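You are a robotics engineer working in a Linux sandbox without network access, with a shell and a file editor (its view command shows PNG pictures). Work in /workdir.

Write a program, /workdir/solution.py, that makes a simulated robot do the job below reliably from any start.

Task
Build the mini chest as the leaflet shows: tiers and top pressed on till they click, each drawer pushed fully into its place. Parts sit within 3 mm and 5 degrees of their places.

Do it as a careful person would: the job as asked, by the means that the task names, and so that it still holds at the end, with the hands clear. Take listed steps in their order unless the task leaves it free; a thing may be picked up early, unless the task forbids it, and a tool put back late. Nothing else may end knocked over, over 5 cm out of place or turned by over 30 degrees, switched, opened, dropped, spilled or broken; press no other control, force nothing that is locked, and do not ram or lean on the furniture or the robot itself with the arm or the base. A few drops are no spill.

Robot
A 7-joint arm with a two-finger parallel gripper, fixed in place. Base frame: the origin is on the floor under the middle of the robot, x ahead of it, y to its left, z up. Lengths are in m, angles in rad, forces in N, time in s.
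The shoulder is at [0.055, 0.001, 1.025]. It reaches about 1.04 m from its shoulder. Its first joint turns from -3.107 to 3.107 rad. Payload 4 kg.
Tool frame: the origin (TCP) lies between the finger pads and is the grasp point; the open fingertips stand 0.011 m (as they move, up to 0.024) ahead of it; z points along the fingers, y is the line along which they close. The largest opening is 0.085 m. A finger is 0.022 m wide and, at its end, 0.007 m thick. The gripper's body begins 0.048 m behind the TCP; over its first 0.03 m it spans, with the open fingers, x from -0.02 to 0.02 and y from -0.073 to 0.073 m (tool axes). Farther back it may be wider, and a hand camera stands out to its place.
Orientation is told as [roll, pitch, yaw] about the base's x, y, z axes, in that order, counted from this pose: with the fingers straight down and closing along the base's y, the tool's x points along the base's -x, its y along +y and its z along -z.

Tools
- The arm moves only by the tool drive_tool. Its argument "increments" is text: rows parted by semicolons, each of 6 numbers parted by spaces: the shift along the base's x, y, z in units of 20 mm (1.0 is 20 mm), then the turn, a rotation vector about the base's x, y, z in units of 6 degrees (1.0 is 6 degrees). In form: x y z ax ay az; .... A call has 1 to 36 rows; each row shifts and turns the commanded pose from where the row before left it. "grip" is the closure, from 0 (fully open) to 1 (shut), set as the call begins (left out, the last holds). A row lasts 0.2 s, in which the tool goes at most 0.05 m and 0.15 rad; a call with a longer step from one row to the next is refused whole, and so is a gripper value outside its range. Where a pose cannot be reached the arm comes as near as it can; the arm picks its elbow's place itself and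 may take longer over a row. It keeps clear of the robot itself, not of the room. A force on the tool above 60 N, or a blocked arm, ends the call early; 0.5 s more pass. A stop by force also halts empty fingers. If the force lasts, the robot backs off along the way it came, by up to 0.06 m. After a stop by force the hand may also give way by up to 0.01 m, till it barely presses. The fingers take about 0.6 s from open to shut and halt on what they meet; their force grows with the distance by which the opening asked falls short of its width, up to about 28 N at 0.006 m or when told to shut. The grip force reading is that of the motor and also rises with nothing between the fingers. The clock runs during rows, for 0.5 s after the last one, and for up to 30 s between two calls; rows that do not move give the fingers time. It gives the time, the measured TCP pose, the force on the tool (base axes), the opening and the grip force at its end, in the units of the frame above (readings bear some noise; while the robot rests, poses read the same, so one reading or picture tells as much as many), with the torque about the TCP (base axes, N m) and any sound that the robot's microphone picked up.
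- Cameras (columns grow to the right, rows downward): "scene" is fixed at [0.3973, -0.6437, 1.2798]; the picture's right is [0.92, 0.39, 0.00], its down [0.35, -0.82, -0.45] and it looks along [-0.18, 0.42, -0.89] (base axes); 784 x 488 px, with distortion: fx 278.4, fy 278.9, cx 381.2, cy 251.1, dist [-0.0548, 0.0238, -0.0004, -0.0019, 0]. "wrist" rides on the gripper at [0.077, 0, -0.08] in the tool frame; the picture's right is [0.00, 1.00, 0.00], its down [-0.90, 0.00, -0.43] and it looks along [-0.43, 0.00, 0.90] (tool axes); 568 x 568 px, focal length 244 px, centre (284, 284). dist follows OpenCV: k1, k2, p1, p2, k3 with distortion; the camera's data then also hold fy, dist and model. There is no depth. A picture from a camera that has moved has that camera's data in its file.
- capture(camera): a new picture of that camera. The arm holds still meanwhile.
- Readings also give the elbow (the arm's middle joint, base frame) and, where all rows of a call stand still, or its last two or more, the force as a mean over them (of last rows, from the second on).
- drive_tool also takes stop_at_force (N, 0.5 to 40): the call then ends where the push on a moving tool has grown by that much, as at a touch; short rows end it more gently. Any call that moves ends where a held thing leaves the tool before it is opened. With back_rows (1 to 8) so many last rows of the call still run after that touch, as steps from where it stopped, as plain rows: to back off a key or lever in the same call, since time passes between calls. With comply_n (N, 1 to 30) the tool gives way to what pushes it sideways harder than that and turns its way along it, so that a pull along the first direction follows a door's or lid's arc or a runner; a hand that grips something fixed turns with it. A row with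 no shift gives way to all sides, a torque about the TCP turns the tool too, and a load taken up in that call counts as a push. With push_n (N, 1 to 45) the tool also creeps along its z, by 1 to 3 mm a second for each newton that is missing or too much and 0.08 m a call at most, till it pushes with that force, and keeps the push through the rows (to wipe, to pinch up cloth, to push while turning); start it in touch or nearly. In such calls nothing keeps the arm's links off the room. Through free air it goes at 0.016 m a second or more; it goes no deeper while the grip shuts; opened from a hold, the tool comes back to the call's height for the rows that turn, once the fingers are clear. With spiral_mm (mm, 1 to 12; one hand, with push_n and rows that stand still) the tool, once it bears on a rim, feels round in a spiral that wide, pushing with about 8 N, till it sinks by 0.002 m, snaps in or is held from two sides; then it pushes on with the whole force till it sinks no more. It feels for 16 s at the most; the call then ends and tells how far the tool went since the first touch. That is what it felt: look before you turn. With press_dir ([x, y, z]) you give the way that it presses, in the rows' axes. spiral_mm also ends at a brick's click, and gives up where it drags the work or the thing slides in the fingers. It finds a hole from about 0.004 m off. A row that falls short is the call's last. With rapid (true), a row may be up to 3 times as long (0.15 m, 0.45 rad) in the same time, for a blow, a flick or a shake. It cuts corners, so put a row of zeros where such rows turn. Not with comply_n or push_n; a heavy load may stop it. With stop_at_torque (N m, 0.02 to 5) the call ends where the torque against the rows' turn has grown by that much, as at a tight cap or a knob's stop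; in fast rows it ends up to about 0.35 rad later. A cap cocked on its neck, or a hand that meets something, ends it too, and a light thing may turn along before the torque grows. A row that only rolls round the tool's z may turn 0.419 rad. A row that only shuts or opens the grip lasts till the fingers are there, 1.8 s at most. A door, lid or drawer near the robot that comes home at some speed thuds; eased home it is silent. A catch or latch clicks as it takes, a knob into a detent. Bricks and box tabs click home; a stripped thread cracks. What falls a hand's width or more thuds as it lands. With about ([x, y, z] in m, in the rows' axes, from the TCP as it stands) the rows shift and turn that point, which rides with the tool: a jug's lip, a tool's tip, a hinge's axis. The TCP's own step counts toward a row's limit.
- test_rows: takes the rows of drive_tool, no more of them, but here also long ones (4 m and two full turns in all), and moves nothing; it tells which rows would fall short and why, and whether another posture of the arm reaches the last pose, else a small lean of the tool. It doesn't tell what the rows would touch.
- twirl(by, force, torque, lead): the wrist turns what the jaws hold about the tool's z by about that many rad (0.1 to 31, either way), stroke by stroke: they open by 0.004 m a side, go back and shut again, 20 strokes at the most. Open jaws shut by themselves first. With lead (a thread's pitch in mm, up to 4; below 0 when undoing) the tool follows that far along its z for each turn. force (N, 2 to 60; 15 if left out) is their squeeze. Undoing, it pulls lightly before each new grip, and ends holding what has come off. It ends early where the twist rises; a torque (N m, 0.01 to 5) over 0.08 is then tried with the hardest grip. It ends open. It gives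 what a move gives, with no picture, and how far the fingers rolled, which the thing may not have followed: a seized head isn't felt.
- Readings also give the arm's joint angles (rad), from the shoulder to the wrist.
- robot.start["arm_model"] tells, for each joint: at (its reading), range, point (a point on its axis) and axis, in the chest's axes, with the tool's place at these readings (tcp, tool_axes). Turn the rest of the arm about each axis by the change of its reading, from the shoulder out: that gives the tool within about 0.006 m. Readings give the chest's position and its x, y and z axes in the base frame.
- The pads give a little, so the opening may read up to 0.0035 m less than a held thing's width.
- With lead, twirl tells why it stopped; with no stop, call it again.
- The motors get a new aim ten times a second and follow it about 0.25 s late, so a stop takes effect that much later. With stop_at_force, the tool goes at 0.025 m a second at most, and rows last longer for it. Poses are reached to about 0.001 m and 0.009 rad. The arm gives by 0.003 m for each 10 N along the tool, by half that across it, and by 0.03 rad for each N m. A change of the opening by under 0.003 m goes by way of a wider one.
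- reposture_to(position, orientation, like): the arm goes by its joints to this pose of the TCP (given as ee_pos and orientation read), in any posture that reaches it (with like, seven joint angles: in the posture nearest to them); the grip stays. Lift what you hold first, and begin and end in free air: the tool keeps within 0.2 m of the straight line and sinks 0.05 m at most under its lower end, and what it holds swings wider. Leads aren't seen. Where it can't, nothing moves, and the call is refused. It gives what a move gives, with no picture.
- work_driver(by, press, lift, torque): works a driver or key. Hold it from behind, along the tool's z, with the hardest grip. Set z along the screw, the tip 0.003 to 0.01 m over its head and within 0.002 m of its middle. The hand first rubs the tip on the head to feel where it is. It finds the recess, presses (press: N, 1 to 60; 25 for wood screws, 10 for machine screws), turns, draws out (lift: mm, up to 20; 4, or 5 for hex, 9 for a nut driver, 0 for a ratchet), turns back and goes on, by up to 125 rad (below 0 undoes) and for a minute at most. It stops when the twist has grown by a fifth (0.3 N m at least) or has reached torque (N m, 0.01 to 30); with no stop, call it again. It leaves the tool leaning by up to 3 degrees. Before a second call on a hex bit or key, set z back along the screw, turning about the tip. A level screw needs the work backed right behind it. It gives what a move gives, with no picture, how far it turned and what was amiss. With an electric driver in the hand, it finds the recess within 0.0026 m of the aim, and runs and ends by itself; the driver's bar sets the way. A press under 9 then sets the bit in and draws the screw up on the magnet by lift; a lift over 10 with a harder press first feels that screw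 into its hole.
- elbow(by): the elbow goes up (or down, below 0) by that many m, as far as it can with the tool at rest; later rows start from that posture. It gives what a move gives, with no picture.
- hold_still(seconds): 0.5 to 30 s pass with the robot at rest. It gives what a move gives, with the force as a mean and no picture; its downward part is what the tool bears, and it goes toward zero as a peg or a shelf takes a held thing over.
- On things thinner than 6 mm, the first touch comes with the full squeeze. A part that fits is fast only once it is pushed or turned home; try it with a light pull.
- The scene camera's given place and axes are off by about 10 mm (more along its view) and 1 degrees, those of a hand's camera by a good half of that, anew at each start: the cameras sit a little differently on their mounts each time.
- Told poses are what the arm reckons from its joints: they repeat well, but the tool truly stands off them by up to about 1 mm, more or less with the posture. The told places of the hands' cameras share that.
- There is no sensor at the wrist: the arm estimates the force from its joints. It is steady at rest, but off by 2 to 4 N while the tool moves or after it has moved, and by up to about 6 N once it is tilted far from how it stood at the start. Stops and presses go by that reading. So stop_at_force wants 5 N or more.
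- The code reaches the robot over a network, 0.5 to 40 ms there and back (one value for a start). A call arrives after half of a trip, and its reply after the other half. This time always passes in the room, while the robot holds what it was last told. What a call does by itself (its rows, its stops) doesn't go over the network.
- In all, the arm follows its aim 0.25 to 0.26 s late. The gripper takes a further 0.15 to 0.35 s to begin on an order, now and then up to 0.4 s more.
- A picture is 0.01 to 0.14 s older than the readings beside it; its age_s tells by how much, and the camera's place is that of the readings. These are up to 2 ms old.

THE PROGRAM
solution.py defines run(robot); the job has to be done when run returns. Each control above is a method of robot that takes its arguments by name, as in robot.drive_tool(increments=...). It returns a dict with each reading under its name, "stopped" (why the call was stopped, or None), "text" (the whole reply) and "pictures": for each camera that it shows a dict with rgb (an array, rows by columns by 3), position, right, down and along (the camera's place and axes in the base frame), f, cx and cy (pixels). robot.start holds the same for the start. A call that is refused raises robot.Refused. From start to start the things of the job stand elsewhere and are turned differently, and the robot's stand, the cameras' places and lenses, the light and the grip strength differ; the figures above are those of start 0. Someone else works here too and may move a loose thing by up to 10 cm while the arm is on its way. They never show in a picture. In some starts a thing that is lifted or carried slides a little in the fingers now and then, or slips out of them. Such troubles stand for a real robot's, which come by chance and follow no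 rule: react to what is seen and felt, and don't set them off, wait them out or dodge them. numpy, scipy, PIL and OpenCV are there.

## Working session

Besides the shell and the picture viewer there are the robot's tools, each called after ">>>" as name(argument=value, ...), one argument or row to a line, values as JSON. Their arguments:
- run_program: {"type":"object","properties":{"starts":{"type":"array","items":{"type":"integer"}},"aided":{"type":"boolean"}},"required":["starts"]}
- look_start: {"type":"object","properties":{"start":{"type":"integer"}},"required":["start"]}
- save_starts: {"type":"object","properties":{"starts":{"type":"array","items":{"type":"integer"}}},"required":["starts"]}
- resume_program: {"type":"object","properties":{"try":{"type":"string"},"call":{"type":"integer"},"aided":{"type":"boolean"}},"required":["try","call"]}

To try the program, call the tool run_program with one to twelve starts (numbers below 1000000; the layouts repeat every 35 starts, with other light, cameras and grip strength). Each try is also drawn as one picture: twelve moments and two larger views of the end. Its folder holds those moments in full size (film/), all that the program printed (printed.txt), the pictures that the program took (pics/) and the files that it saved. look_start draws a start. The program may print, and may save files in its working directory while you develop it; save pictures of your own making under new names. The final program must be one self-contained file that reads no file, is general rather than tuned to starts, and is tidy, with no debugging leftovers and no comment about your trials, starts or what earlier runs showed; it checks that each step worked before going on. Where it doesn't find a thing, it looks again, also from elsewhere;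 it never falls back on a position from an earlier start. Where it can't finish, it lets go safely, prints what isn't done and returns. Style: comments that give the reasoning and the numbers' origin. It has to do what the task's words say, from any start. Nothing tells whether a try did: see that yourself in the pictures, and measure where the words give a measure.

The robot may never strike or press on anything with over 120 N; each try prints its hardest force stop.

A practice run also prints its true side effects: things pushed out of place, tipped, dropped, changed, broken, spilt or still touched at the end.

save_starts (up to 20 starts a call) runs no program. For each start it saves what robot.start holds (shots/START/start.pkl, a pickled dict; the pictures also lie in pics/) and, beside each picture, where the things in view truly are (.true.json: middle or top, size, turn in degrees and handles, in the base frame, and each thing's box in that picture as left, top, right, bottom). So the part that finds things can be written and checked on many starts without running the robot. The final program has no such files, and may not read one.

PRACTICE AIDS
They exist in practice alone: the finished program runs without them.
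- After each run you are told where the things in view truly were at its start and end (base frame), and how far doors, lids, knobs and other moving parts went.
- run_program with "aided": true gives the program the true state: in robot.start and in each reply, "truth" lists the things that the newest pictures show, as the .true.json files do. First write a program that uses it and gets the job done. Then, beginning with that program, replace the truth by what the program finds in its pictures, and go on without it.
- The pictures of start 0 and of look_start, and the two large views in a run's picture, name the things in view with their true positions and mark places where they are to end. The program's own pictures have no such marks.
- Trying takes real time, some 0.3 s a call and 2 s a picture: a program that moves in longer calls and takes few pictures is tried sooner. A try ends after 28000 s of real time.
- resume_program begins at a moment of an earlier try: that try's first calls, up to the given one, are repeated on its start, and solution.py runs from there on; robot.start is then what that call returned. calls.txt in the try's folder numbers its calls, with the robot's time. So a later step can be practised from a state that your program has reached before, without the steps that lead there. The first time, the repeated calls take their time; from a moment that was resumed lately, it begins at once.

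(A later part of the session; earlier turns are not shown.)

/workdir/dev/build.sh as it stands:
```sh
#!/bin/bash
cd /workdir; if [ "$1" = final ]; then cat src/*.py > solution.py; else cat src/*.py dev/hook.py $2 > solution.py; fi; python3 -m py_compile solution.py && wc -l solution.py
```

```bash
cd /workdir; dev/build.sh dev; cat dev/mkx8b.py; cat dev/util.py | head -60; cat dev/slips.py; ls runs | tail -5
```

```text
1844 solution.py
exec(open('/workdir/dev/util.py').read())
V=pickle.load(open('runs/030_start34/views.pkl','rb')); d=V[48]
mount=inverse(d['tool'])@d['camera']
open('/workdir/dev/x8.py','w').write(f'''
def run(robot):
    global _MAXTR
    _MAXTR=200
    robot.start["pictures"]=robot.capture(camera="wrist")["pictures"]
    b=_B[0]=Builder(robot); b.arm.mount=np.array({mount.tolist()})
    b.bench=B=Bench(shift(.4914,-.3715,.7292)@turn('z',-135.1*DEG))
    for p in B.loose[:4]:
        B.built=B.built.joined(p.shape,np.array([0,0,B.height])); B.height+=TIER_HEIGHT
    B.loose=[Part('drawer','orange'),Part('drawer','white'),Part('drawer','orange'),Part('drawer','yellow')]
    for p,(x,y,a) in zip(B.loose[1:],((-.022,-.081,90),(.2167,-.1664,-175),(.3771,.0881,-122.4))):
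        p.pose=B.jig@shift(x,y)@turn('z',a*DEG); p.sure=True
    b.held=B.loose[0]; b.grip=Grip((0,-25,9.4),90,10,54,True); b.in_hand=inverse(b.grip.pose)
    rng=np.random.default_rng({sys.argv[1]}); home=shift(BAY_X,DRAWER_HOME,PLINTH_HEIGHT+2*TIER_HEIGHT+BAY_FLOOR)
    def truth(tag):
        r=robot.capture(camera="scene"); t=r.get('truth'); t=t.get('things',[]) if isinstance(t,dict) else t or []
        _log('TRUTH',tag,[(x['name'][7:10],np.round(apply(inverse(B.jig),np.array(x['centre']))*1000),x.get('tilt'),x.get('turn')) for x in t if 'little' in x['name'] and x['centre'][2]<.755 or 'orange' in x['name']])
    def drop():
        part=b.held
        for _ in range(300):
            T=B.jig@shift(rng.choice([-1,1])*rng.uniform(.1,.25),rng.uniform(-.12,-.03),rng.uniform(.06,.08))@turn('z',rng.uniform(-3,3))@turn('xy',(rng.uniform(-150,-135)*DEG,rng.uniform(-5,5)*DEG))
            tool=b.carrying(T)
            if in_reach(tool) and tool[2,2]<-.1 and clearance(apply(tool,b.body),B.things()+B.ground())>.012:
                way=b.way_to(tool)
                if way: break
        else: _log('NO DROP'); return
        b.go(*way,rest=2); b.let_go(); part.pose,part.fallen=level_at(T,B.level),True; _log('DROPPED',_p(T)); truth('after drop')
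    try:
        part=b.held
        for k in range({sys.argv[2]}):
            try:
                if k==0:
                    try: b.measure_held()
                    except Trouble: pass
                drop()
            except Trouble as e: _log('drop trouble',e)
            if not b.persist('x%d'%k,lambda:(b.fetch([part],[B.chest@drawn_out(home,g) for g in (STAGING,-INSERTION)]),b.go(raised(b.arm.tool,.05)),b.measure_held())): break
    except Exception as e: _log(_tb.format_exc()); _print('EXC',repr(e))
    _pk.dump(_V,open('views.pkl','wb'))
''')
import sys,pickle,json,time,glob,os
sys.path.insert(0,'/workdir/dev')
exec(compile(''.join(open(f).read() for f in sorted(glob.glob('/workdir/src/*.py'))),'/workdir/dev/all.py','exec'))
open('/workdir/dev/all.py','w').write(''.join(open(f).read() for f in sorted(glob.glob('/workdir/src/*.py'))))
from mont import mont
def toolof(ee,o): return shift(*ee)@turn('xyz',o)@FINGERS_DOWN
def draw(view,items,k=2,mask=True,others=()):
    im=cv2.resize(view.picture['rgb'][:,:,::-1],None,fx=k,fy=k,interpolation=cv2.INTER_CUBIC)
    if mask:
        c,_=cv2.findContours(cv2.resize(view.covered,None,fx=k,fy=k),cv2.RETR_LIST,cv2.CHAIN_APPROX_NONE); cv2.drawContours(im,c,-1,(255,255,0),1)
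    for shape,T,label,*o in items:
        e=Edges(view,shape,T,o[0] if o else (),3); f,w=e.nearest(1.)
        for u,q in zip(e.pixels,w): cv2.circle(im,tuple(((u*k+(k-1)/2)*16).astype(int)),14,(0,255,0) if q>.5 else (0,255,255) if q>.2 else (0,0,255),-1,cv2.LINE_AA,4)
        u=np.clip(view.pixels(T[None,:3,3])[0]*k,-1e4,1e4); cv2.putText(im,label,(int(u[0])-20,int(u[1])),0,.5,(255,0,0),2)
    return im
def truth(s):
    T={}
    for c in ('scene','wrist'):
        for i,x in enumerate(json.load(open(f'/workdir/shots/{s}/pics/000_{c}.true.json'))['things']): T[(x['name'],tuple(x['centre']))]=x
    return list(T.values())
import glob,re,sys
for f in sorted(glob.glob('runs/*/log.txt')):
    if int(f.split('/')[1][:3])<int(sys.argv[1]): continue
    L=open(f).read().split('\n')
    for i,l in enumerate(L):
        m=re.search(r'PRINT .*: the (\w+ \w+) (slipped|does not sit)',l)
        if m:
            at=[x for x in L[:i] if ' move ' in x][-1]; at=re.search(r'at (\[.*?\])',at).group(1)
            tk=[x for x in L[:i] if 'TAKE' in x][-1].split('grip')[1]
            if m.group(2)=='slipped':
                ms=[x for x in L[i:i+60] if 'meas '+m.group(1) in x]
                ms=sorted(ms[:10],key=lambda x:-float(x.split(' q ')[1][:4]))
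                print(f.split('/')[1],l[:6],m.group(1),'SLIP',at,tk[:18],'->',ms[0].split(' q ')[1] if ms else None)
            else:
                h=[x for x in L[:i] if 'held q' in x][-1]
                print(f.split('/')[1],l[:6],m.group(1),'slide',at,tk[:18],h.split('held')[1].split('in chest')[0])
036_start40
036_start42
037_start34
038_start35
038_start42
```

>>> run_program(
  starts=[70,72,75,77,78,81,82,83,84,85],
)

```text
start 70: the program ran to its end; ended at 494 s after 308 calls; force stops 0; side effects: none; picture: runs/039_start70/film.png
truly, at the start (base frame, m): little yellow drawer middle [0.238, -0.79, 0.744], turned -52.0 degrees; little white drawer middle [0.353, -0.395, 0.744], turned -57.0 degrees; little orange drawer middle [0.59, -0.248, 0.744], turned -25.0 degrees; little yellow drawer middle [0.488, -0.172, 0.744], turned 70.0 degrees; little white drawer middle [-0.005, -0.667, 0.741], turned -90.0 degrees; little orange drawer middle [0.102, -0.634, 0.744], turned -136.0 degrees; purple drawer tier middle [0.164, -0.526, 0.752], turned -132.0 degrees; teal drawer tier middle [0.719, -0.38, 0.75], turned -86.0 degrees; pink drawer tier middle [0.31, -0.645, 0.752], turned -135.0 degrees; trinket top middle [0.545, -0.41, 0.738], turned -45.0 degrees; hand vacuum power button middle [-0.389, -0.5, 1.052], slid to -0.0 (shut 0.0, open 0.002); hand vacuum middle [-0.453, -0.452, 0.976], turned -37.0 degrees
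truly, at the end (base frame, m): little yellow drawer middle [0.395, -0.53, 0.801], turned -135.0 degrees; little white drawer middle [0.395, -0.529, 0.761], turned -135.0 degrees; little orange drawer middle [0.437, -0.487, 0.801], turned -135.0 degrees; little yellow drawer middle [0.438, -0.487, 0.761], turned -135.0 degrees; little white drawer middle [0.438, -0.487, 0.842], turned -135.0 degrees; little orange drawer middle [0.395, -0.53, 0.842], turned -135.0 degrees; purple drawer tier middle [0.421, -0.513, 0.766], turned -135.0 degrees; teal drawer tier middle [0.421, -0.513, 0.806], turned -135.0 degrees; pink drawer tier middle [0.421, -0.513, 0.846], turned -135.0 degrees; trinket top middle [0.421, -0.513, 0.872], turned 45.0 degrees; blue project board middle [0.379, -0.47, 0.729], turned -135.0 degrees; drawer plinth middle [0.421, -0.513, 0.739], turned -135.0 degrees; mini chest leaflet middle [0.56, -0.682, 0.853], turned -137.0 degrees
truly, parts that move: hand vacuum power button slides from 0 (shut) to 2 (open) mm: -0 at the start, -0 to -0 on the way, -0 at the end
The chest is built.
joints 4 0

start 72: the program ran to its end; ended at 479 s after 307 calls; force stops 0; side effects: none; picture: runs/039_start72/film.png
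truly, at the start (base frame, m): little yellow drawer middle [0.286, -0.821, 0.74], turned 20.0 degrees; little white drawer middle [0.507, -0.226, 0.744], turned -146.0 degrees; little orange drawer middle [0.68, -0.201, 0.744], turned -24.0 degrees; little yellow drawer middle [0.608, -0.077, 0.743], turned 137.0 degrees; little white drawer middle [0.254, -0.64, 0.744], turned 123.0 degrees; little orange drawer middle [0.425, -0.62, 0.744], turned 145.0 degrees; purple drawer tier middle [0.279, -0.474, 0.752], turned -32.0 degrees; teal drawer tier middle [0.766, -0.28, 0.752], turned -135.0 degrees; pink drawer tier middle [0.423, -0.324, 0.752], turned -157.0 degrees; trinket top middle [0.651, -0.375, 0.738], turned -45.0 degrees; hand vacuum middle [-0.347, -0.417, 0.976], turned -37.0 degrees; white chest top drawer middle [-0.315, -0.386, 0.743], slid to 0.0 (shut 0.0, open 0.3)
truly, at the end (base frame, m): little yellow drawer middle [0.501, -0.494, 0.801], turned -135.0 degrees; little white drawer middle [0.544, -0.452, 0.842], turned -135.0 degrees; little orange drawer middle [0.544, -0.452, 0.801], turned -135.0 degrees; little yellow drawer middle [0.544, -0.451, 0.761], turned -135.0 degrees; little white drawer middle [0.501, -0.494, 0.761], turned -135.0 degrees; little orange drawer middle [0.501, -0.494, 0.842], turned -135.0 degrees; purple drawer tier middle [0.527, -0.478, 0.766], turned -135.0 degrees; teal drawer tier middle [0.527, -0.478, 0.806], turned -135.0 degrees; pink drawer tier middle [0.527, -0.478, 0.846], turned -135.0 degrees; trinket top middle [0.527, -0.478, 0.872], turned 45.0 degrees; blue project board middle [0.485, -0.435, 0.729], turned -135.0 degrees; drawer plinth middle [0.527, -0.478, 0.739], turned -135.0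 degrees; mini chest leaflet middle [0.678, -0.634, 0.853], turned -136.0 degrees
truly, parts that move: white chest top drawer slides from 0 (shut) to 300 (open) mm: 0 at the start, 0 to 0 on the way, 0 at the end
The chest is built.
joints 4 0

start 75: the program ran to its end; ended at 643 s after 406 calls; force stops 0; side effects: none; picture: runs/039_start75/film.png
truly, at the start (base frame, m): little yellow drawer middle [0.18, -0.712, 0.744], turned 47.0 degrees; little white drawer middle [0.434, -0.125, 0.744], turned -21.0 degrees; little orange drawer middle [0.558, -0.084, 0.744], turned 48.0 degrees; little yellow drawer middle [0.288, -0.287, 0.744], turned 63.0 degrees; little white drawer middle [0.043, -0.466, 0.744], turned -145.0 degrees; little orange drawer middle [0.015, -0.587, 0.742], turned -133.0 degrees; purple drawer tier middle [0.187, -0.407, 0.752], turned 62.0 degrees; teal drawer tier middle [0.598, -0.212, 0.752], turned 41.0 degrees; pink drawer tier middle [0.232, -0.59, 0.752], turned 122.0 degrees; trinket top middle [0.509, -0.304, 0.738], turned -45.0 degrees; drawer plinth middle [0.385, -0.407, 0.739], turned -135.0 degrees; blue project board middle [0.343, -0.364, 0.729], turned -135.0 degrees; mini chest leaflet middle [0.553, -0.544, 0.853], turned -134.0 degrees
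truly, at the end (base frame, m): little yellow drawer middle [0.36, -0.423, 0.801], turned -135.0 degrees; little white drawer middle [0.403, -0.381, 0.842], turned -135.0 degrees; little orange drawer middle [0.36, -0.423, 0.842], turned -135.0 degrees; little yellow drawer middle [0.403, -0.38, 0.761], turned -135.0 degrees; little white drawer middle [0.36, -0.423, 0.761], turned -135.0 degrees; little orange drawer middle [0.403, -0.381, 0.801], turned -135.0 degrees; purple drawer tier middle [0.386, -0.407, 0.766], turned -135.0 degrees; teal drawer tier middle [0.386, -0.407, 0.806], turned -135.0 degrees; pink drawer tier middle [0.386, -0.407, 0.846], turned -135.0 degrees; trinket top middle [0.386, -0.407, 0.872], turned 45.0 degrees; blue project board middle [0.343, -0.364, 0.729], turned -135.0 degrees; drawer plinth middle [0.386, -0.407, 0.739], turned -135.0 degrees; mini chest leaflet middle [0.553, -0.544, 0.853], turned -134.0 degrees
left drawer of row 1: the yellow drawer does not sit in the fingers as it was taken
left drawer of row 1: the yellow drawer slipped out of the fingers
left drawer of row 2: the orange drawer does not sit in the fingers as it was taken
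left drawer of row 2: the orange drawer does not sit in the fingers as it was taken
left drawer of row 2: the orange drawer slipped out of the fingers
right drawer of row 2: the yellow drawer does not sit in the fingers as it was taken
right drawer of row 2: the yellow drawer lies otherwise than it seemed
right drawer of row 2: the yellow drawer slipped out of the fingers
The chest is built.
joints 4 0

start 77: the program ran to its end; ended at 513 s after 309 calls; force stops 0; side effects: none; picture: runs/039_start77/film.png
truly, at the start (base frame, m): little yellow drawer middle [0.138, -0.729, 0.744], turned 136.0 degrees; little white drawer middle [0.334, -0.187, 0.744], turned -164.0 degrees; little orange drawer middle [0.51, -0.17, 0.744], turned -53.0 degrees; little yellow drawer middle [0.422, -0.086, 0.744], turned -80.0 degrees; little white drawer middle [0.239, -0.347, 0.744], turned -48.0 degrees; little orange drawer middle [0.136, -0.334, 0.743], turned 141.0 degrees; purple drawer tier middle [0.076, -0.486, 0.752], turned -37.0 degrees; teal drawer tier middle [0.66, -0.321, 0.749], turned -100.0 degrees; pink drawer tier middle [0.231, -0.55, 0.752], turned 54.0 degrees; trinket top middle [0.474, -0.339, 0.738], turned -45.0 degrees; blue project board middle [0.308, -0.399, 0.729], turned -135.0 degrees; drawer plinth middle [0.35, -0.442, 0.739], turned -135.0 degrees; mini chest leaflet middle [0.491, -0.603, 0.853], turned -134.0 degrees
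truly, at the end (base frame, m): little yellow drawer middle [0.366, -0.417, 0.761], turned -135.0 degrees; little white drawer middle [0.367, -0.416, 0.842], turned -135.0 degrees; little orange drawer middle [0.367, -0.416, 0.801], turned -135.0 degrees; little yellow drawer middle [0.324, -0.459, 0.801], turned -135.0 degrees; little white drawer middle [0.324, -0.459, 0.761], turned -135.0 degrees; little orange drawer middle [0.324, -0.458, 0.842], turned -135.0 degrees; purple drawer tier middle [0.35, -0.443, 0.766], turned -135.0 degrees; teal drawer tier middle [0.35, -0.443, 0.806], turned -135.0 degrees; pink drawer tier middle [0.35, -0.443, 0.846], turned -135.0 degrees; trinket top middle [0.35, -0.443, 0.872], turned 45.0 degrees; blue project board middle [0.308, -0.399, 0.729], turned -135.0 degrees; drawer plinth middle [0.35, -0.443, 0.739], turned -135.0 degrees; mini chest leaflet middle [0.491, -0.603, 0.853], turned -134.0 degrees
The chest is built.
joints 4 0

start 78: the program ran to its end; ended at 539 s after 339 calls; force stops 0; side effects: none; picture: runs/039_start78/film.png
truly, at the start (base frame, m): little yellow drawer middle [0.169, -0.42, 0.744], turned -161.0 degrees; little white drawer middle [0.404, -0.241, 0.744], turned 57.0 degrees; little orange drawer middle [0.594, -0.156, 0.744], turned -45.0 degrees; little yellow drawer middle [0.486, -0.104, 0.744], turned -90.0 degrees; little white drawer middle [0.059, -0.531, 0.744], turned 58.0 degrees; little orange drawer middle [0.287, -0.772, 0.74], turned 33.0 degrees; purple drawer tier middle [0.3, -0.32, 0.752], turned -37.0 degrees; teal drawer tier middle [0.672, -0.252, 0.752], turned -8.0 degrees; pink drawer tier middle [0.109, -0.676, 0.752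], turned 33.0 degrees; trinket top middle [0.544, -0.339, 0.738], turned -45.0 degrees; blue project board middle [0.378, -0.4, 0.729], turned -135.0 degrees; drawer plinth middle [0.421, -0.442, 0.739], turned -135.0 degrees; mini chest leaflet middle [0.571, -0.616, 0.853], turned -134.0 degrees
truly, at the end (base frame, m): little yellow drawer middle [0.395, -0.459, 0.801], turned -135.0 degrees; little white drawer middle [0.438, -0.416, 0.842], turned -135.0 degrees; little orange drawer middle [0.437, -0.417, 0.801], turned -135.0 degrees; little yellow drawer middle [0.437, -0.417, 0.761], turned -135.0 degrees; little white drawer middle [0.395, -0.459, 0.761], turned -135.0 degrees; little orange drawer middle [0.394, -0.46, 0.842], turned -135.0 degrees; purple drawer tier middle [0.421, -0.443, 0.766], turned -135.0 degrees; teal drawer tier middle [0.421, -0.443, 0.806], turned -135.0 degrees; pink drawer tier middle [0.421, -0.443, 0.846], turned -135.0 degrees; trinket top middle [0.421, -0.443, 0.872], turned 45.0 degrees; blue project board middle [0.378, -0.4, 0.729], turned -135.0 degrees; drawer plinth middle [0.421, -0.443, 0.739], turned -135.0 degrees; mini chest leaflet middle [0.571, -0.616, 0.853], turned -134.0 degrees
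purple tier: the purple tier does not sit in the fingers as it was taken
right drawer of row 3: the orange drawer slipped out of the fingers
The chest is built.
joints 4 0

start 81: the program ran to its end; ended at 578 s after 346 calls; force stops 0; side effects: none; picture: runs/039_start81/film.png
truly, at the start (base frame, m): little yellow drawer middle [0.653, -0.471, 0.741], turned 54.0 degrees; little white drawer middle [0.41, 0.023, 0.744], turned 148.0 degrees; little orange drawer middle [0.489, 0.237, 0.744], turned 155.0 degrees; little yellow drawer middle [0.332, 0.238, 0.743], turned -2.0 degrees; little white drawer middle [0.362, -0.439, 0.744], turned 37.0 degrees; little orange drawer middle [0.51, -0.385, 0.744], turned 11.0 degrees; purple drawer tier middle [0.405, -0.196, 0.752], turned 21.0 degrees; teal drawer tier middle [0.68, 0.251, 0.75], turned -6.0 degrees; pink drawer tier middle [0.575, -0.237, 0.752], turned -90.0 degrees; trinket top middle [0.575, 0.095, 0.738], turned 0.0 degrees; blue project board middle [0.5, -0.065, 0.729], turned -90.0 degrees; drawer plinth middle [0.56, -0.065, 0.739], turned -90.0 degrees
truly, at the end (base frame, m): little yellow drawer middle [0.554, -0.095, 0.801], turned -90.0 degrees; little white drawer middle [0.554, -0.095, 0.761], turned -90.0 degrees; little orange drawer middle [0.554, -0.095, 0.842], turned -90.0 degrees; little yellow drawer middle [0.554, -0.035, 0.761], turned -90.0 degrees; little white drawer middle [0.554, -0.035, 0.842], turned -90.0 degrees; little orange drawer middle [0.554, -0.035, 0.801], turned -90.0 degrees; purple drawer tier middle [0.561, -0.065, 0.766], turned -90.0 degrees; teal drawer tier middle [0.561, -0.065, 0.806], turned -90.0 degrees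; pink drawer tier middle [0.561, -0.065, 0.846], turned -90.0 degrees; trinket top middle [0.561, -0.065, 0.872], turned -90.0 degrees; blue project board middle [0.5, -0.065, 0.729], turned -90.0 degrees; drawer plinth middle [0.561, -0.065, 0.739], turned -90.0 degrees; mini chest leaflet middle [0.791, -0.082, 0.853], turned -92.0 degrees
pink tier: the pink tier lies otherwise than it seemed
left drawer of row 1: the yellow drawer lies otherwise than it seemed
left drawer of row 1: the yellow drawer does not sit in the fingers as it was taken
left drawer of row 1: the yellow drawer lies otherwise than it seemed
The chest is built.
joints 4 0

start 82: the program ran to its end; ended at 489 s after 321 calls; force stops 0; side effects: none; picture: runs/039_start82/film.png
truly, at the start (base frame, m): little yellow drawer middle [0.319, -0.674, 0.744], turned -44.0 degrees; little white drawer middle [0.522, -0.09, 0.744], turned -117.0 degrees; little orange drawer middle [0.664, -0.085, 0.744], turned -45.0 degrees; little yellow drawer middle [0.581, 0.007, 0.744], turned 172.0 degrees; little white drawer middle [0.092, -0.486, 0.744], turned 107.0 degrees; little orange drawer middle [0.148, -0.6, 0.741], turned 179.0 degrees; purple drawer tier middle [0.292, -0.347, 0.752], turned 95.0 degrees; teal drawer tier middle [0.786, -0.181, 0.752], turned 136.0 degrees; pink drawer tier middle [0.381, -0.503, 0.752], turned -135.0 degrees; trinket top middle [0.588, -0.256, 0.738], turned -27.0 degrees; blue project board middle [0.449, -0.329, 0.729], turned -135.0 degrees; drawer plinth middle [0.492, -0.371, 0.739], turned -135.0 degrees; mini chest leaflet middle [0.638, -0.55, 0.853], turned -132.0 degrees
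truly, at the end (base frame, m): little yellow drawer middle [0.466, -0.387, 0.801], turned -135.0 degrees; little white drawer middle [0.509, -0.345, 0.842], turned -135.0 degrees; little orange drawer middle [0.509, -0.345, 0.801], turned -135.0 degrees; little yellow drawer middle [0.509, -0.345, 0.761], turned -135.0 degrees; little white drawer middle [0.466, -0.387, 0.761], turned -135.0 degrees; little orange drawer middle [0.466, -0.388, 0.842], turned -135.0 degrees; purple drawer tier middle [0.492, -0.371, 0.766], turned -135.0 degrees; teal drawer tier middle [0.492, -0.371, 0.806], turned -135.0 degrees; pink drawer tier middle [0.492, -0.371, 0.846], turned -135.0 degrees; trinket top middle [0.492, -0.371, 0.872], turned 45.0 degrees; blue project board middle [0.449, -0.329, 0.729], turned -135.0 degrees; drawer plinth middle [0.492, -0.371, 0.739], turned -135.0 degrees; mini chest leaflet middle [0.638, -0.55, 0.853], turned -132.0 degrees
teal tier: the teal tier does not sit in the fingers as it was taken
teal tier: the teal tier does not sit in the fingers as it was taken
right drawer of row 2: the yellow drawer does not sit in the fingers as it was taken
right drawer of row 2: the yellow drawer lies otherwise than it seemed
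The chest is built.
joints 4 0

start 83: the program ran to its end; ended at 517 s after 323 calls; force stops 0; side effects: none; picture: runs/039_start83/film.png
truly, at the start (base frame, m): little yellow drawer middle [0.316, -0.736, 0.744], turned -32.0 degrees; little white drawer middle [0.576, -0.169, 0.744], turned -162.0 degrees; little orange drawer middle [0.656, -0.287, 0.744], turned -161.0 degrees; little yellow drawer middle [0.673, -0.1, 0.744], turned -38.0 degrees; little white drawer middle [0.118, -0.57, 0.741], turned 114.0 degrees; little orange drawer middle [0.255, -0.594, 0.744], turned 135.0 degrees; purple drawer tier middle [0.32, -0.406, 0.752], turned 7.0 degrees; teal drawer tier middle [0.822, -0.207, 0.752], turned 135.0 degrees; pink drawer tier middle [0.416, -0.539, 0.752], turned -135.0 degrees; trinket top middle [0.449, -0.283, 0.738], turned -159.0 degrees; blue project board middle [0.485, -0.364, 0.729], turned -135.0 degrees; drawer plinth middle [0.527, -0.406, 0.739], turned -135.0 degrees; mini chest leaflet middle [0.66, -0.58, 0.853], turned -135.0 degrees
truly, at the end (base frame, m): little yellow drawer middle [0.501, -0.423, 0.801], turned -135.0 degrees; little white drawer middle [0.544, -0.381, 0.842], turned -135.0 degrees; little orange drawer middle [0.544, -0.381, 0.801], turned -135.0 degrees; little yellow drawer middle [0.543, -0.381, 0.761], turned -135.0 degrees; little white drawer middle [0.501, -0.423, 0.761], turned -135.0 degrees; little orange drawer middle [0.501, -0.424, 0.842], turned -135.0 degrees; purple drawer tier middle [0.527, -0.407, 0.766], turned -135.0 degrees; teal drawer tier middle [0.527, -0.407, 0.806], turned -135.0 degrees; pink drawer tier middle [0.527, -0.407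, 0.846], turned -135.0 degrees; trinket top middle [0.527, -0.407, 0.872], turned 45.0 degrees; blue project board middle [0.485, -0.364, 0.729], turned -135.0 degrees; drawer plinth middle [0.527, -0.407, 0.739], turned -135.0 degrees; mini chest leaflet middle [0.66, -0.58, 0.853], turned -135.0 degrees
purple tier: the purple tier lies otherwise than it seemed
left drawer of row 1: the yellow drawer slipped out of the fingers
The chest is built.
joints 4 0

start 84: the program ran to its end; ended at 578 s after 359 calls; force stops 0; side effects: none; picture: runs/039_start84/film.png
truly, at the start (base frame, m): little yellow drawer middle [0.061, -0.701, 0.735], turned -113.0 degrees; little white drawer middle [0.464, -0.348, 0.744], turned -177.0 degrees; little orange drawer middle [0.664, -0.226, 0.744], turned -45.0 degrees; little yellow drawer middle [0.595, -0.127, 0.744], turned 13.0 degrees; little white drawer middle [0.188, -0.552, 0.744], turned -151.0 degrees; little orange drawer middle [0.223, -0.798, 0.742], turned -160.0 degrees; purple drawer tier middle [0.308, -0.467, 0.752], turned -108.0 degrees; teal drawer tier middle [0.731, -0.316, 0.752], turned -135.0 degrees; pink drawer tier middle [0.389, -0.631, 0.752], turned -25.0 degrees; trinket top middle [0.615, -0.41, 0.738], turned -45.0 degrees; hand vacuum middle [-0.382, -0.452, 0.976], turned -37.0 degrees
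truly, at the end (base frame, m): little yellow drawer middle [0.466, -0.529, 0.801], turned -135.0 degrees; little white drawer middle [0.466, -0.529, 0.761], turned -135.0 degrees; little orange drawer middle [0.509, -0.486, 0.801], turned -135.0 degrees; little yellow drawer middle [0.509, -0.486, 0.761], turned -135.0 degrees; little white drawer middle [0.509, -0.486, 0.842], turned -135.0 degrees; little orange drawer middle [0.467, -0.529, 0.842], turned -135.0 degrees; purple drawer tier middle [0.492, -0.513, 0.766], turned -135.0 degrees; teal drawer tier middle [0.492, -0.513, 0.806], turned -135.0 degrees; pink drawer tier middle [0.492, -0.513, 0.846], turned -135.0 degrees; trinket top middle [0.492, -0.513, 0.872], turned 45.0 degrees; blue project board middle [0.449, -0.47, 0.729], turned -135.0 degrees; drawer plinth middle [0.492, -0.513, 0.739], turned -135.0 degrees; mini chest leaflet middle [0.658, -0.646, 0.853], turned -135.0 degrees
teal tier: the teal tier does not sit in the fingers as it was taken
The chest is built.
joints 4 0

start 85: the program ran to its end; ended at 493 s after 315 calls; force stops 0; side effects: none; picture: runs/039_start85/film.png
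truly, at the start (base frame, m): little yellow drawer middle [0.189, -0.778, 0.744], turned -36.0 degrees; little white drawer middle [0.394, -0.205, 0.744], turned -128.0 degrees; little orange drawer middle [0.558, -0.191, 0.744], turned -45.0 degrees; little yellow drawer middle [0.5, -0.08, 0.744], turned 53.0 degrees; little white drawer middle [0.044, -0.566, 0.744], turned -120.0 degrees; little orange drawer middle [0.047, -0.731, 0.74], turned 167.0 degrees; purple drawer tier middle [0.135, -0.507, 0.752], turned -40.0 degrees; teal drawer tier middle [0.677, -0.301, 0.752], turned -22.0 degrees; pink drawer tier middle [0.266, -0.617, 0.752], turned -45.0 degrees; trinket top middle [0.509, -0.375, 0.738], turned -45.0 degrees; drawer plinth middle [0.385, -0.477, 0.739], turned -135.0 degrees; blue project board middle [0.343, -0.435, 0.729], turned -135.0 degrees; mini chest leaflet middle [0.56, -0.614, 0.853], turned -134.0 degrees
truly, at the end (base frame, m): little yellow drawer middle [0.359, -0.495, 0.801], turned -135.0 degrees; little white drawer middle [0.402, -0.452, 0.842], turned -135.0 degrees; little orange drawer middle [0.402, -0.452, 0.801], turned -135.0 degrees; little yellow drawer middle [0.402, -0.452, 0.761], turned -135.0 degrees; little white drawer middle [0.359, -0.494, 0.761], turned -135.0 degrees; little orange drawer middle [0.36, -0.494, 0.842], turned -135.0 degrees; purple drawer tier middle [0.386, -0.478, 0.766], turned -135.0 degrees; teal drawer tier middle [0.386, -0.478, 0.806], turned -135.0 degrees; pink drawer tier middle [0.386, -0.478, 0.846], turned -135.0 degrees; trinket top middle [0.386, -0.478, 0.872], turned 45.0 degrees; blue project board middle [0.343, -0.435, 0.729], turned -135.0 degrees; drawer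 plinth middle [0.386, -0.478, 0.739], turned -135.0 degrees; mini chest leaflet middle [0.56, -0.614, 0.853], turned -134.0 degrees
purple tier: the purple tier does not sit in the fingers as it was taken
The chest is built.
joints 4 0
```

```bash
cd /workdir; cp -r src src_039; ls runs/039_start81; python3 dev/slips.py 39; for s in 81 83 82 75; do echo == $s; grep -n -B9 "lies otherwise" runs/039_start$s/log.txt | grep -E "TAKE|meas|PRINT|PUT" | cut -c1-170; done
```

```text
calls.txt
film
film.png
log.txt
pics
printed.txt
solution.py
views.pkl
039_start75  234.5 yellow drawer slide [ -30.7 -138.8   48.9]  w 54 lean 22.5 fi  q 0.76 vis 0.87 (-0.3 -1.7 -16.7 | -3.2 0.4 0.1) 
039_start75  239.0 yellow drawer SLIP [ -10.3 -159.9   90.3]  w 54 lean 22.5 fi -> 0.86 vis 1.00 fill 0.99 (-29.3 -112.2 1.2 | -0.0 0.0 10.0) search
039_start75  360.3 orange drawer slide [ -31.3 -131.    88.1]  w 54 lean 10.0 fi  q 0.83 vis 0.85 (0.1 -9.8 -19.3 | -32.1 0.0 -0.1) 
039_start75  386.5 orange drawer slide [ -30.9 -131.3   87.9]  w 54 lean 10.0 fi  q 0.68 vis 0.83 (0.1 -9.9 -20.6 | -29.3 -0.1 -0.5) 
039_start75  395.2 orange drawer SLIP [   4.1 -145.1   54.1]  w 54 lean 10.0 fi -> 0.85 vis 0.72 fill 0.99 (-24.9 -109.6 0.5 | -0.4 -0.2 71.4) search
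039_start75  464.1 yellow drawer slide [348.8  -9.2  76.1]  w 3 lean -5.0 fin  q 0.86 vis 0.51 (-0.5 -0.1 0.5 | 0.3 0.2 179.9) 
039_start75  495.0 yellow drawer SLIP [ 240.4 -134.4   74. ]  w 54 lean 10.0 fi -> 0.91 vis 1.00 fill 0.99 (274.9 -151.8 0.2 | 0.0 0.0 155.9) search
039_start78   84.8 purple tier slide [ 0.2 36.3 83.2]  w 5 lean 0.0 fina  q 0.67 vis 0.63 (-0.3 11.2 -28.6 | -19.8 0.3 0.1) 
039_start78  491.8 orange drawer SLIP [241.4 -43.7  73.7]  w 54 lean 10.0 fi -> 0.86 vis 1.00 fill 0.99 (240.6 -13.9 0.5 | -0.1 0.0 -179.9) 
039_start81  261.0 yellow drawer slide [-371.1 -166.2   77.6]  w 3 lean -10.0 fi  q 0.89 vis 0.49 (0.0 0.2 0.1 | 0.4 0.3 179.8) 
039_start82  101.3 teal tier slide [  3.5  31.7 121.8]  w 5 lean -20.0 fi  q 0.76 vis 0.97 (-1.6 -6.0 -2.2 | 88.4 0.1 0.1) 
039_start82  106.3 teal tier slide [ 29.1 -88.  132.7]  w 5 lean -20.0 fi  q 0.88 vis 0.54 (1.8 2.7 -5.9 | -88.7 -0.0 0.1) 
039_start82  348.2 yellow drawer slide [259.3  48.1  76.2]  w 3 lean -5.0 fin  q 0.83 vis 0.49 (0.5 0.5 0.7 | 0.1 -0.4 -179.9) 
039_start83  249.2 yellow drawer SLIP [ -30.8 -141.6   78.8]  w 54 lean 22.5 fi -> 0.82 vis 1.00 fill 0.99 (-33.2 -98.2 0.6 | -0.0 -0.0 -5.0) search
039_start84  107.4 teal tier slide [  0.4 -64.3 122. ]  w 5 lean -15.0 fi  q 0.63 vis 0.89 (3.7 5.5 2.4 | -91.4 -1.4 0.2) 
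039_start85   84.6 purple tier slide [-0.5 38.1 85.5]  w 5 lean 0.0 fina  q 0.67 vis 0.63 (-0.3 7.4 -29.3 | -20.2 0.2 0.2) 
== 81
131- 133.0     meas pink tier q 0.00 vis 0.92 fill 0.15 (171.8 11.5 5.6 | 0.8 1.9 -0.3) 
132- 133.0     meas pink tier q 0.01 vis 0.94 fill 0.25 (156.1 9.3 -0.2 | -0.0 -0.2 -178.7) 
133- 133.0     meas orange drawer q 0.83 vis 0.52 fill 1.00 (316.4 -52.4 -0.0 | 0.0 0.0 100.4) 
134- 133.0     meas pink tier q 0.93 vis 0.93 fill 0.99 (161.3 -75.8 1.0 | -0.2 0.0 1.5) search
135- 133.0     meas pink tier q 0.50 vis 0.76 fill 0.80 (221.8 -74.1 1.0 | -0.2 -0.1 1.6) search
136- 133.0     meas pink tier q 0.58 vis 0.64 fill 0.96 (100.7 -77.7 0.8 | -0.3 0.1 1.5) search
137- 133.0     meas pink tier q 0.08 vis 1.00 fill 0.43 (182.6 -18.3 4.5 | -3.1 -16.8 95.5) search
138: 133.0 PRINT pink tier: the pink tier lies otherwise than it seemed
222- 222.2 TAKE yellow drawer (-308.0 -225.9 0.4 | -0.3 -12.9 89.7) grip w 54 lean 10.0 final True
225- 229.2     meas yellow drawer q 0.87 vis 1.00 fill 0.98 (-308.0 -224.8 0.4 | 0.4 -15.8 88.7) 
226- 229.2     meas white drawer q 0.84 vis 0.45 fill 0.99 (-179.7 -57.6 0.0 | -0.0 -0.1 -150.0) 
227: 229.2 PRINT left drawer of row 1: the yellow drawer lies otherwise than it seemed
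263- 270.9 TAKE yellow drawer (-300.0 -170.0 0.0 | 0.0 0.0 -90.0) grip w 54 lean 22.5 final True
266- 277.3     meas yellow drawer q 0.85 vis 1.00 fill 1.00 (-299.2 -169.0 1.2 | -0.3 -0.0 90.2) 
267: 277.3 PRINT left drawer of row 1: the yellow drawer lies otherwise than it seemed
== 83
101-  74.1     meas purple tier q 0.01 vis 0.95 fill 0.45 (146.6 -145.9 0.4 | -0.0 -0.0 -38.2) 
102-  74.1     meas purple tier q 0.01 vis 0.92 fill 0.33 (126.8 -153.7 0.3 | 0.2 0.1 -34.5) 
103-  74.1     meas pink tier q 0.77 vis 0.48 fill 0.99 (171.8 15.1 0.2 | 0.0 0.1 0.1) 
104-  74.1     meas purple tier q 0.79 vis 1.00 fill 1.00 (211.7 -128.0 0.4 | 0.0 -0.1 141.2) search
105-  74.1     meas purple tier q 0.34 vis 0.83 fill 0.76 (258.9 -165.9 0.3 | 0.0 -0.1 141.1) search
106-  74.1     meas purple tier q 0.19 vis 0.94 fill 0.60 (164.7 -90.1 0.5 | 0.0 0.1 141.2) search
107-  74.1     meas purple tier q 0.10 vis 0.75 fill 0.61 (261.9 -114.5 -9.2 | -7.0 1.2 -128.1) search
108:  74.1 PRINT purple tier: the purple tier lies otherwise than it seemed
== 82
369- 357.7 TAKE yellow drawer (300.0 50.0 0.0 | 0.0 0.0 -90.0) grip w 54 lean 10.0 final True
372- 363.4     meas yellow drawer q 0.82 vis 1.00 fill 0.99 (301.6 50.5 1.3 | 0.0 -0.1 90.2) 
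373: 363.4 PRINT right drawer of row 2: the yellow drawer lies otherwise than it seemed
== 75
466- 473.9 TAKE yellow drawer (300.0 -60.0 0.0 | 0.0 0.0 30.0) grip w 54 lean 10.0 final True
469- 478.7     meas yellow drawer q 0.79 vis 1.00 fill 0.96 (299.8 -59.4 1.3 | -0.3 -0.1 -150.0) 
470: 478.7 PRINT right drawer of row 2: the yellow drawer lies otherwise than it seemed
```

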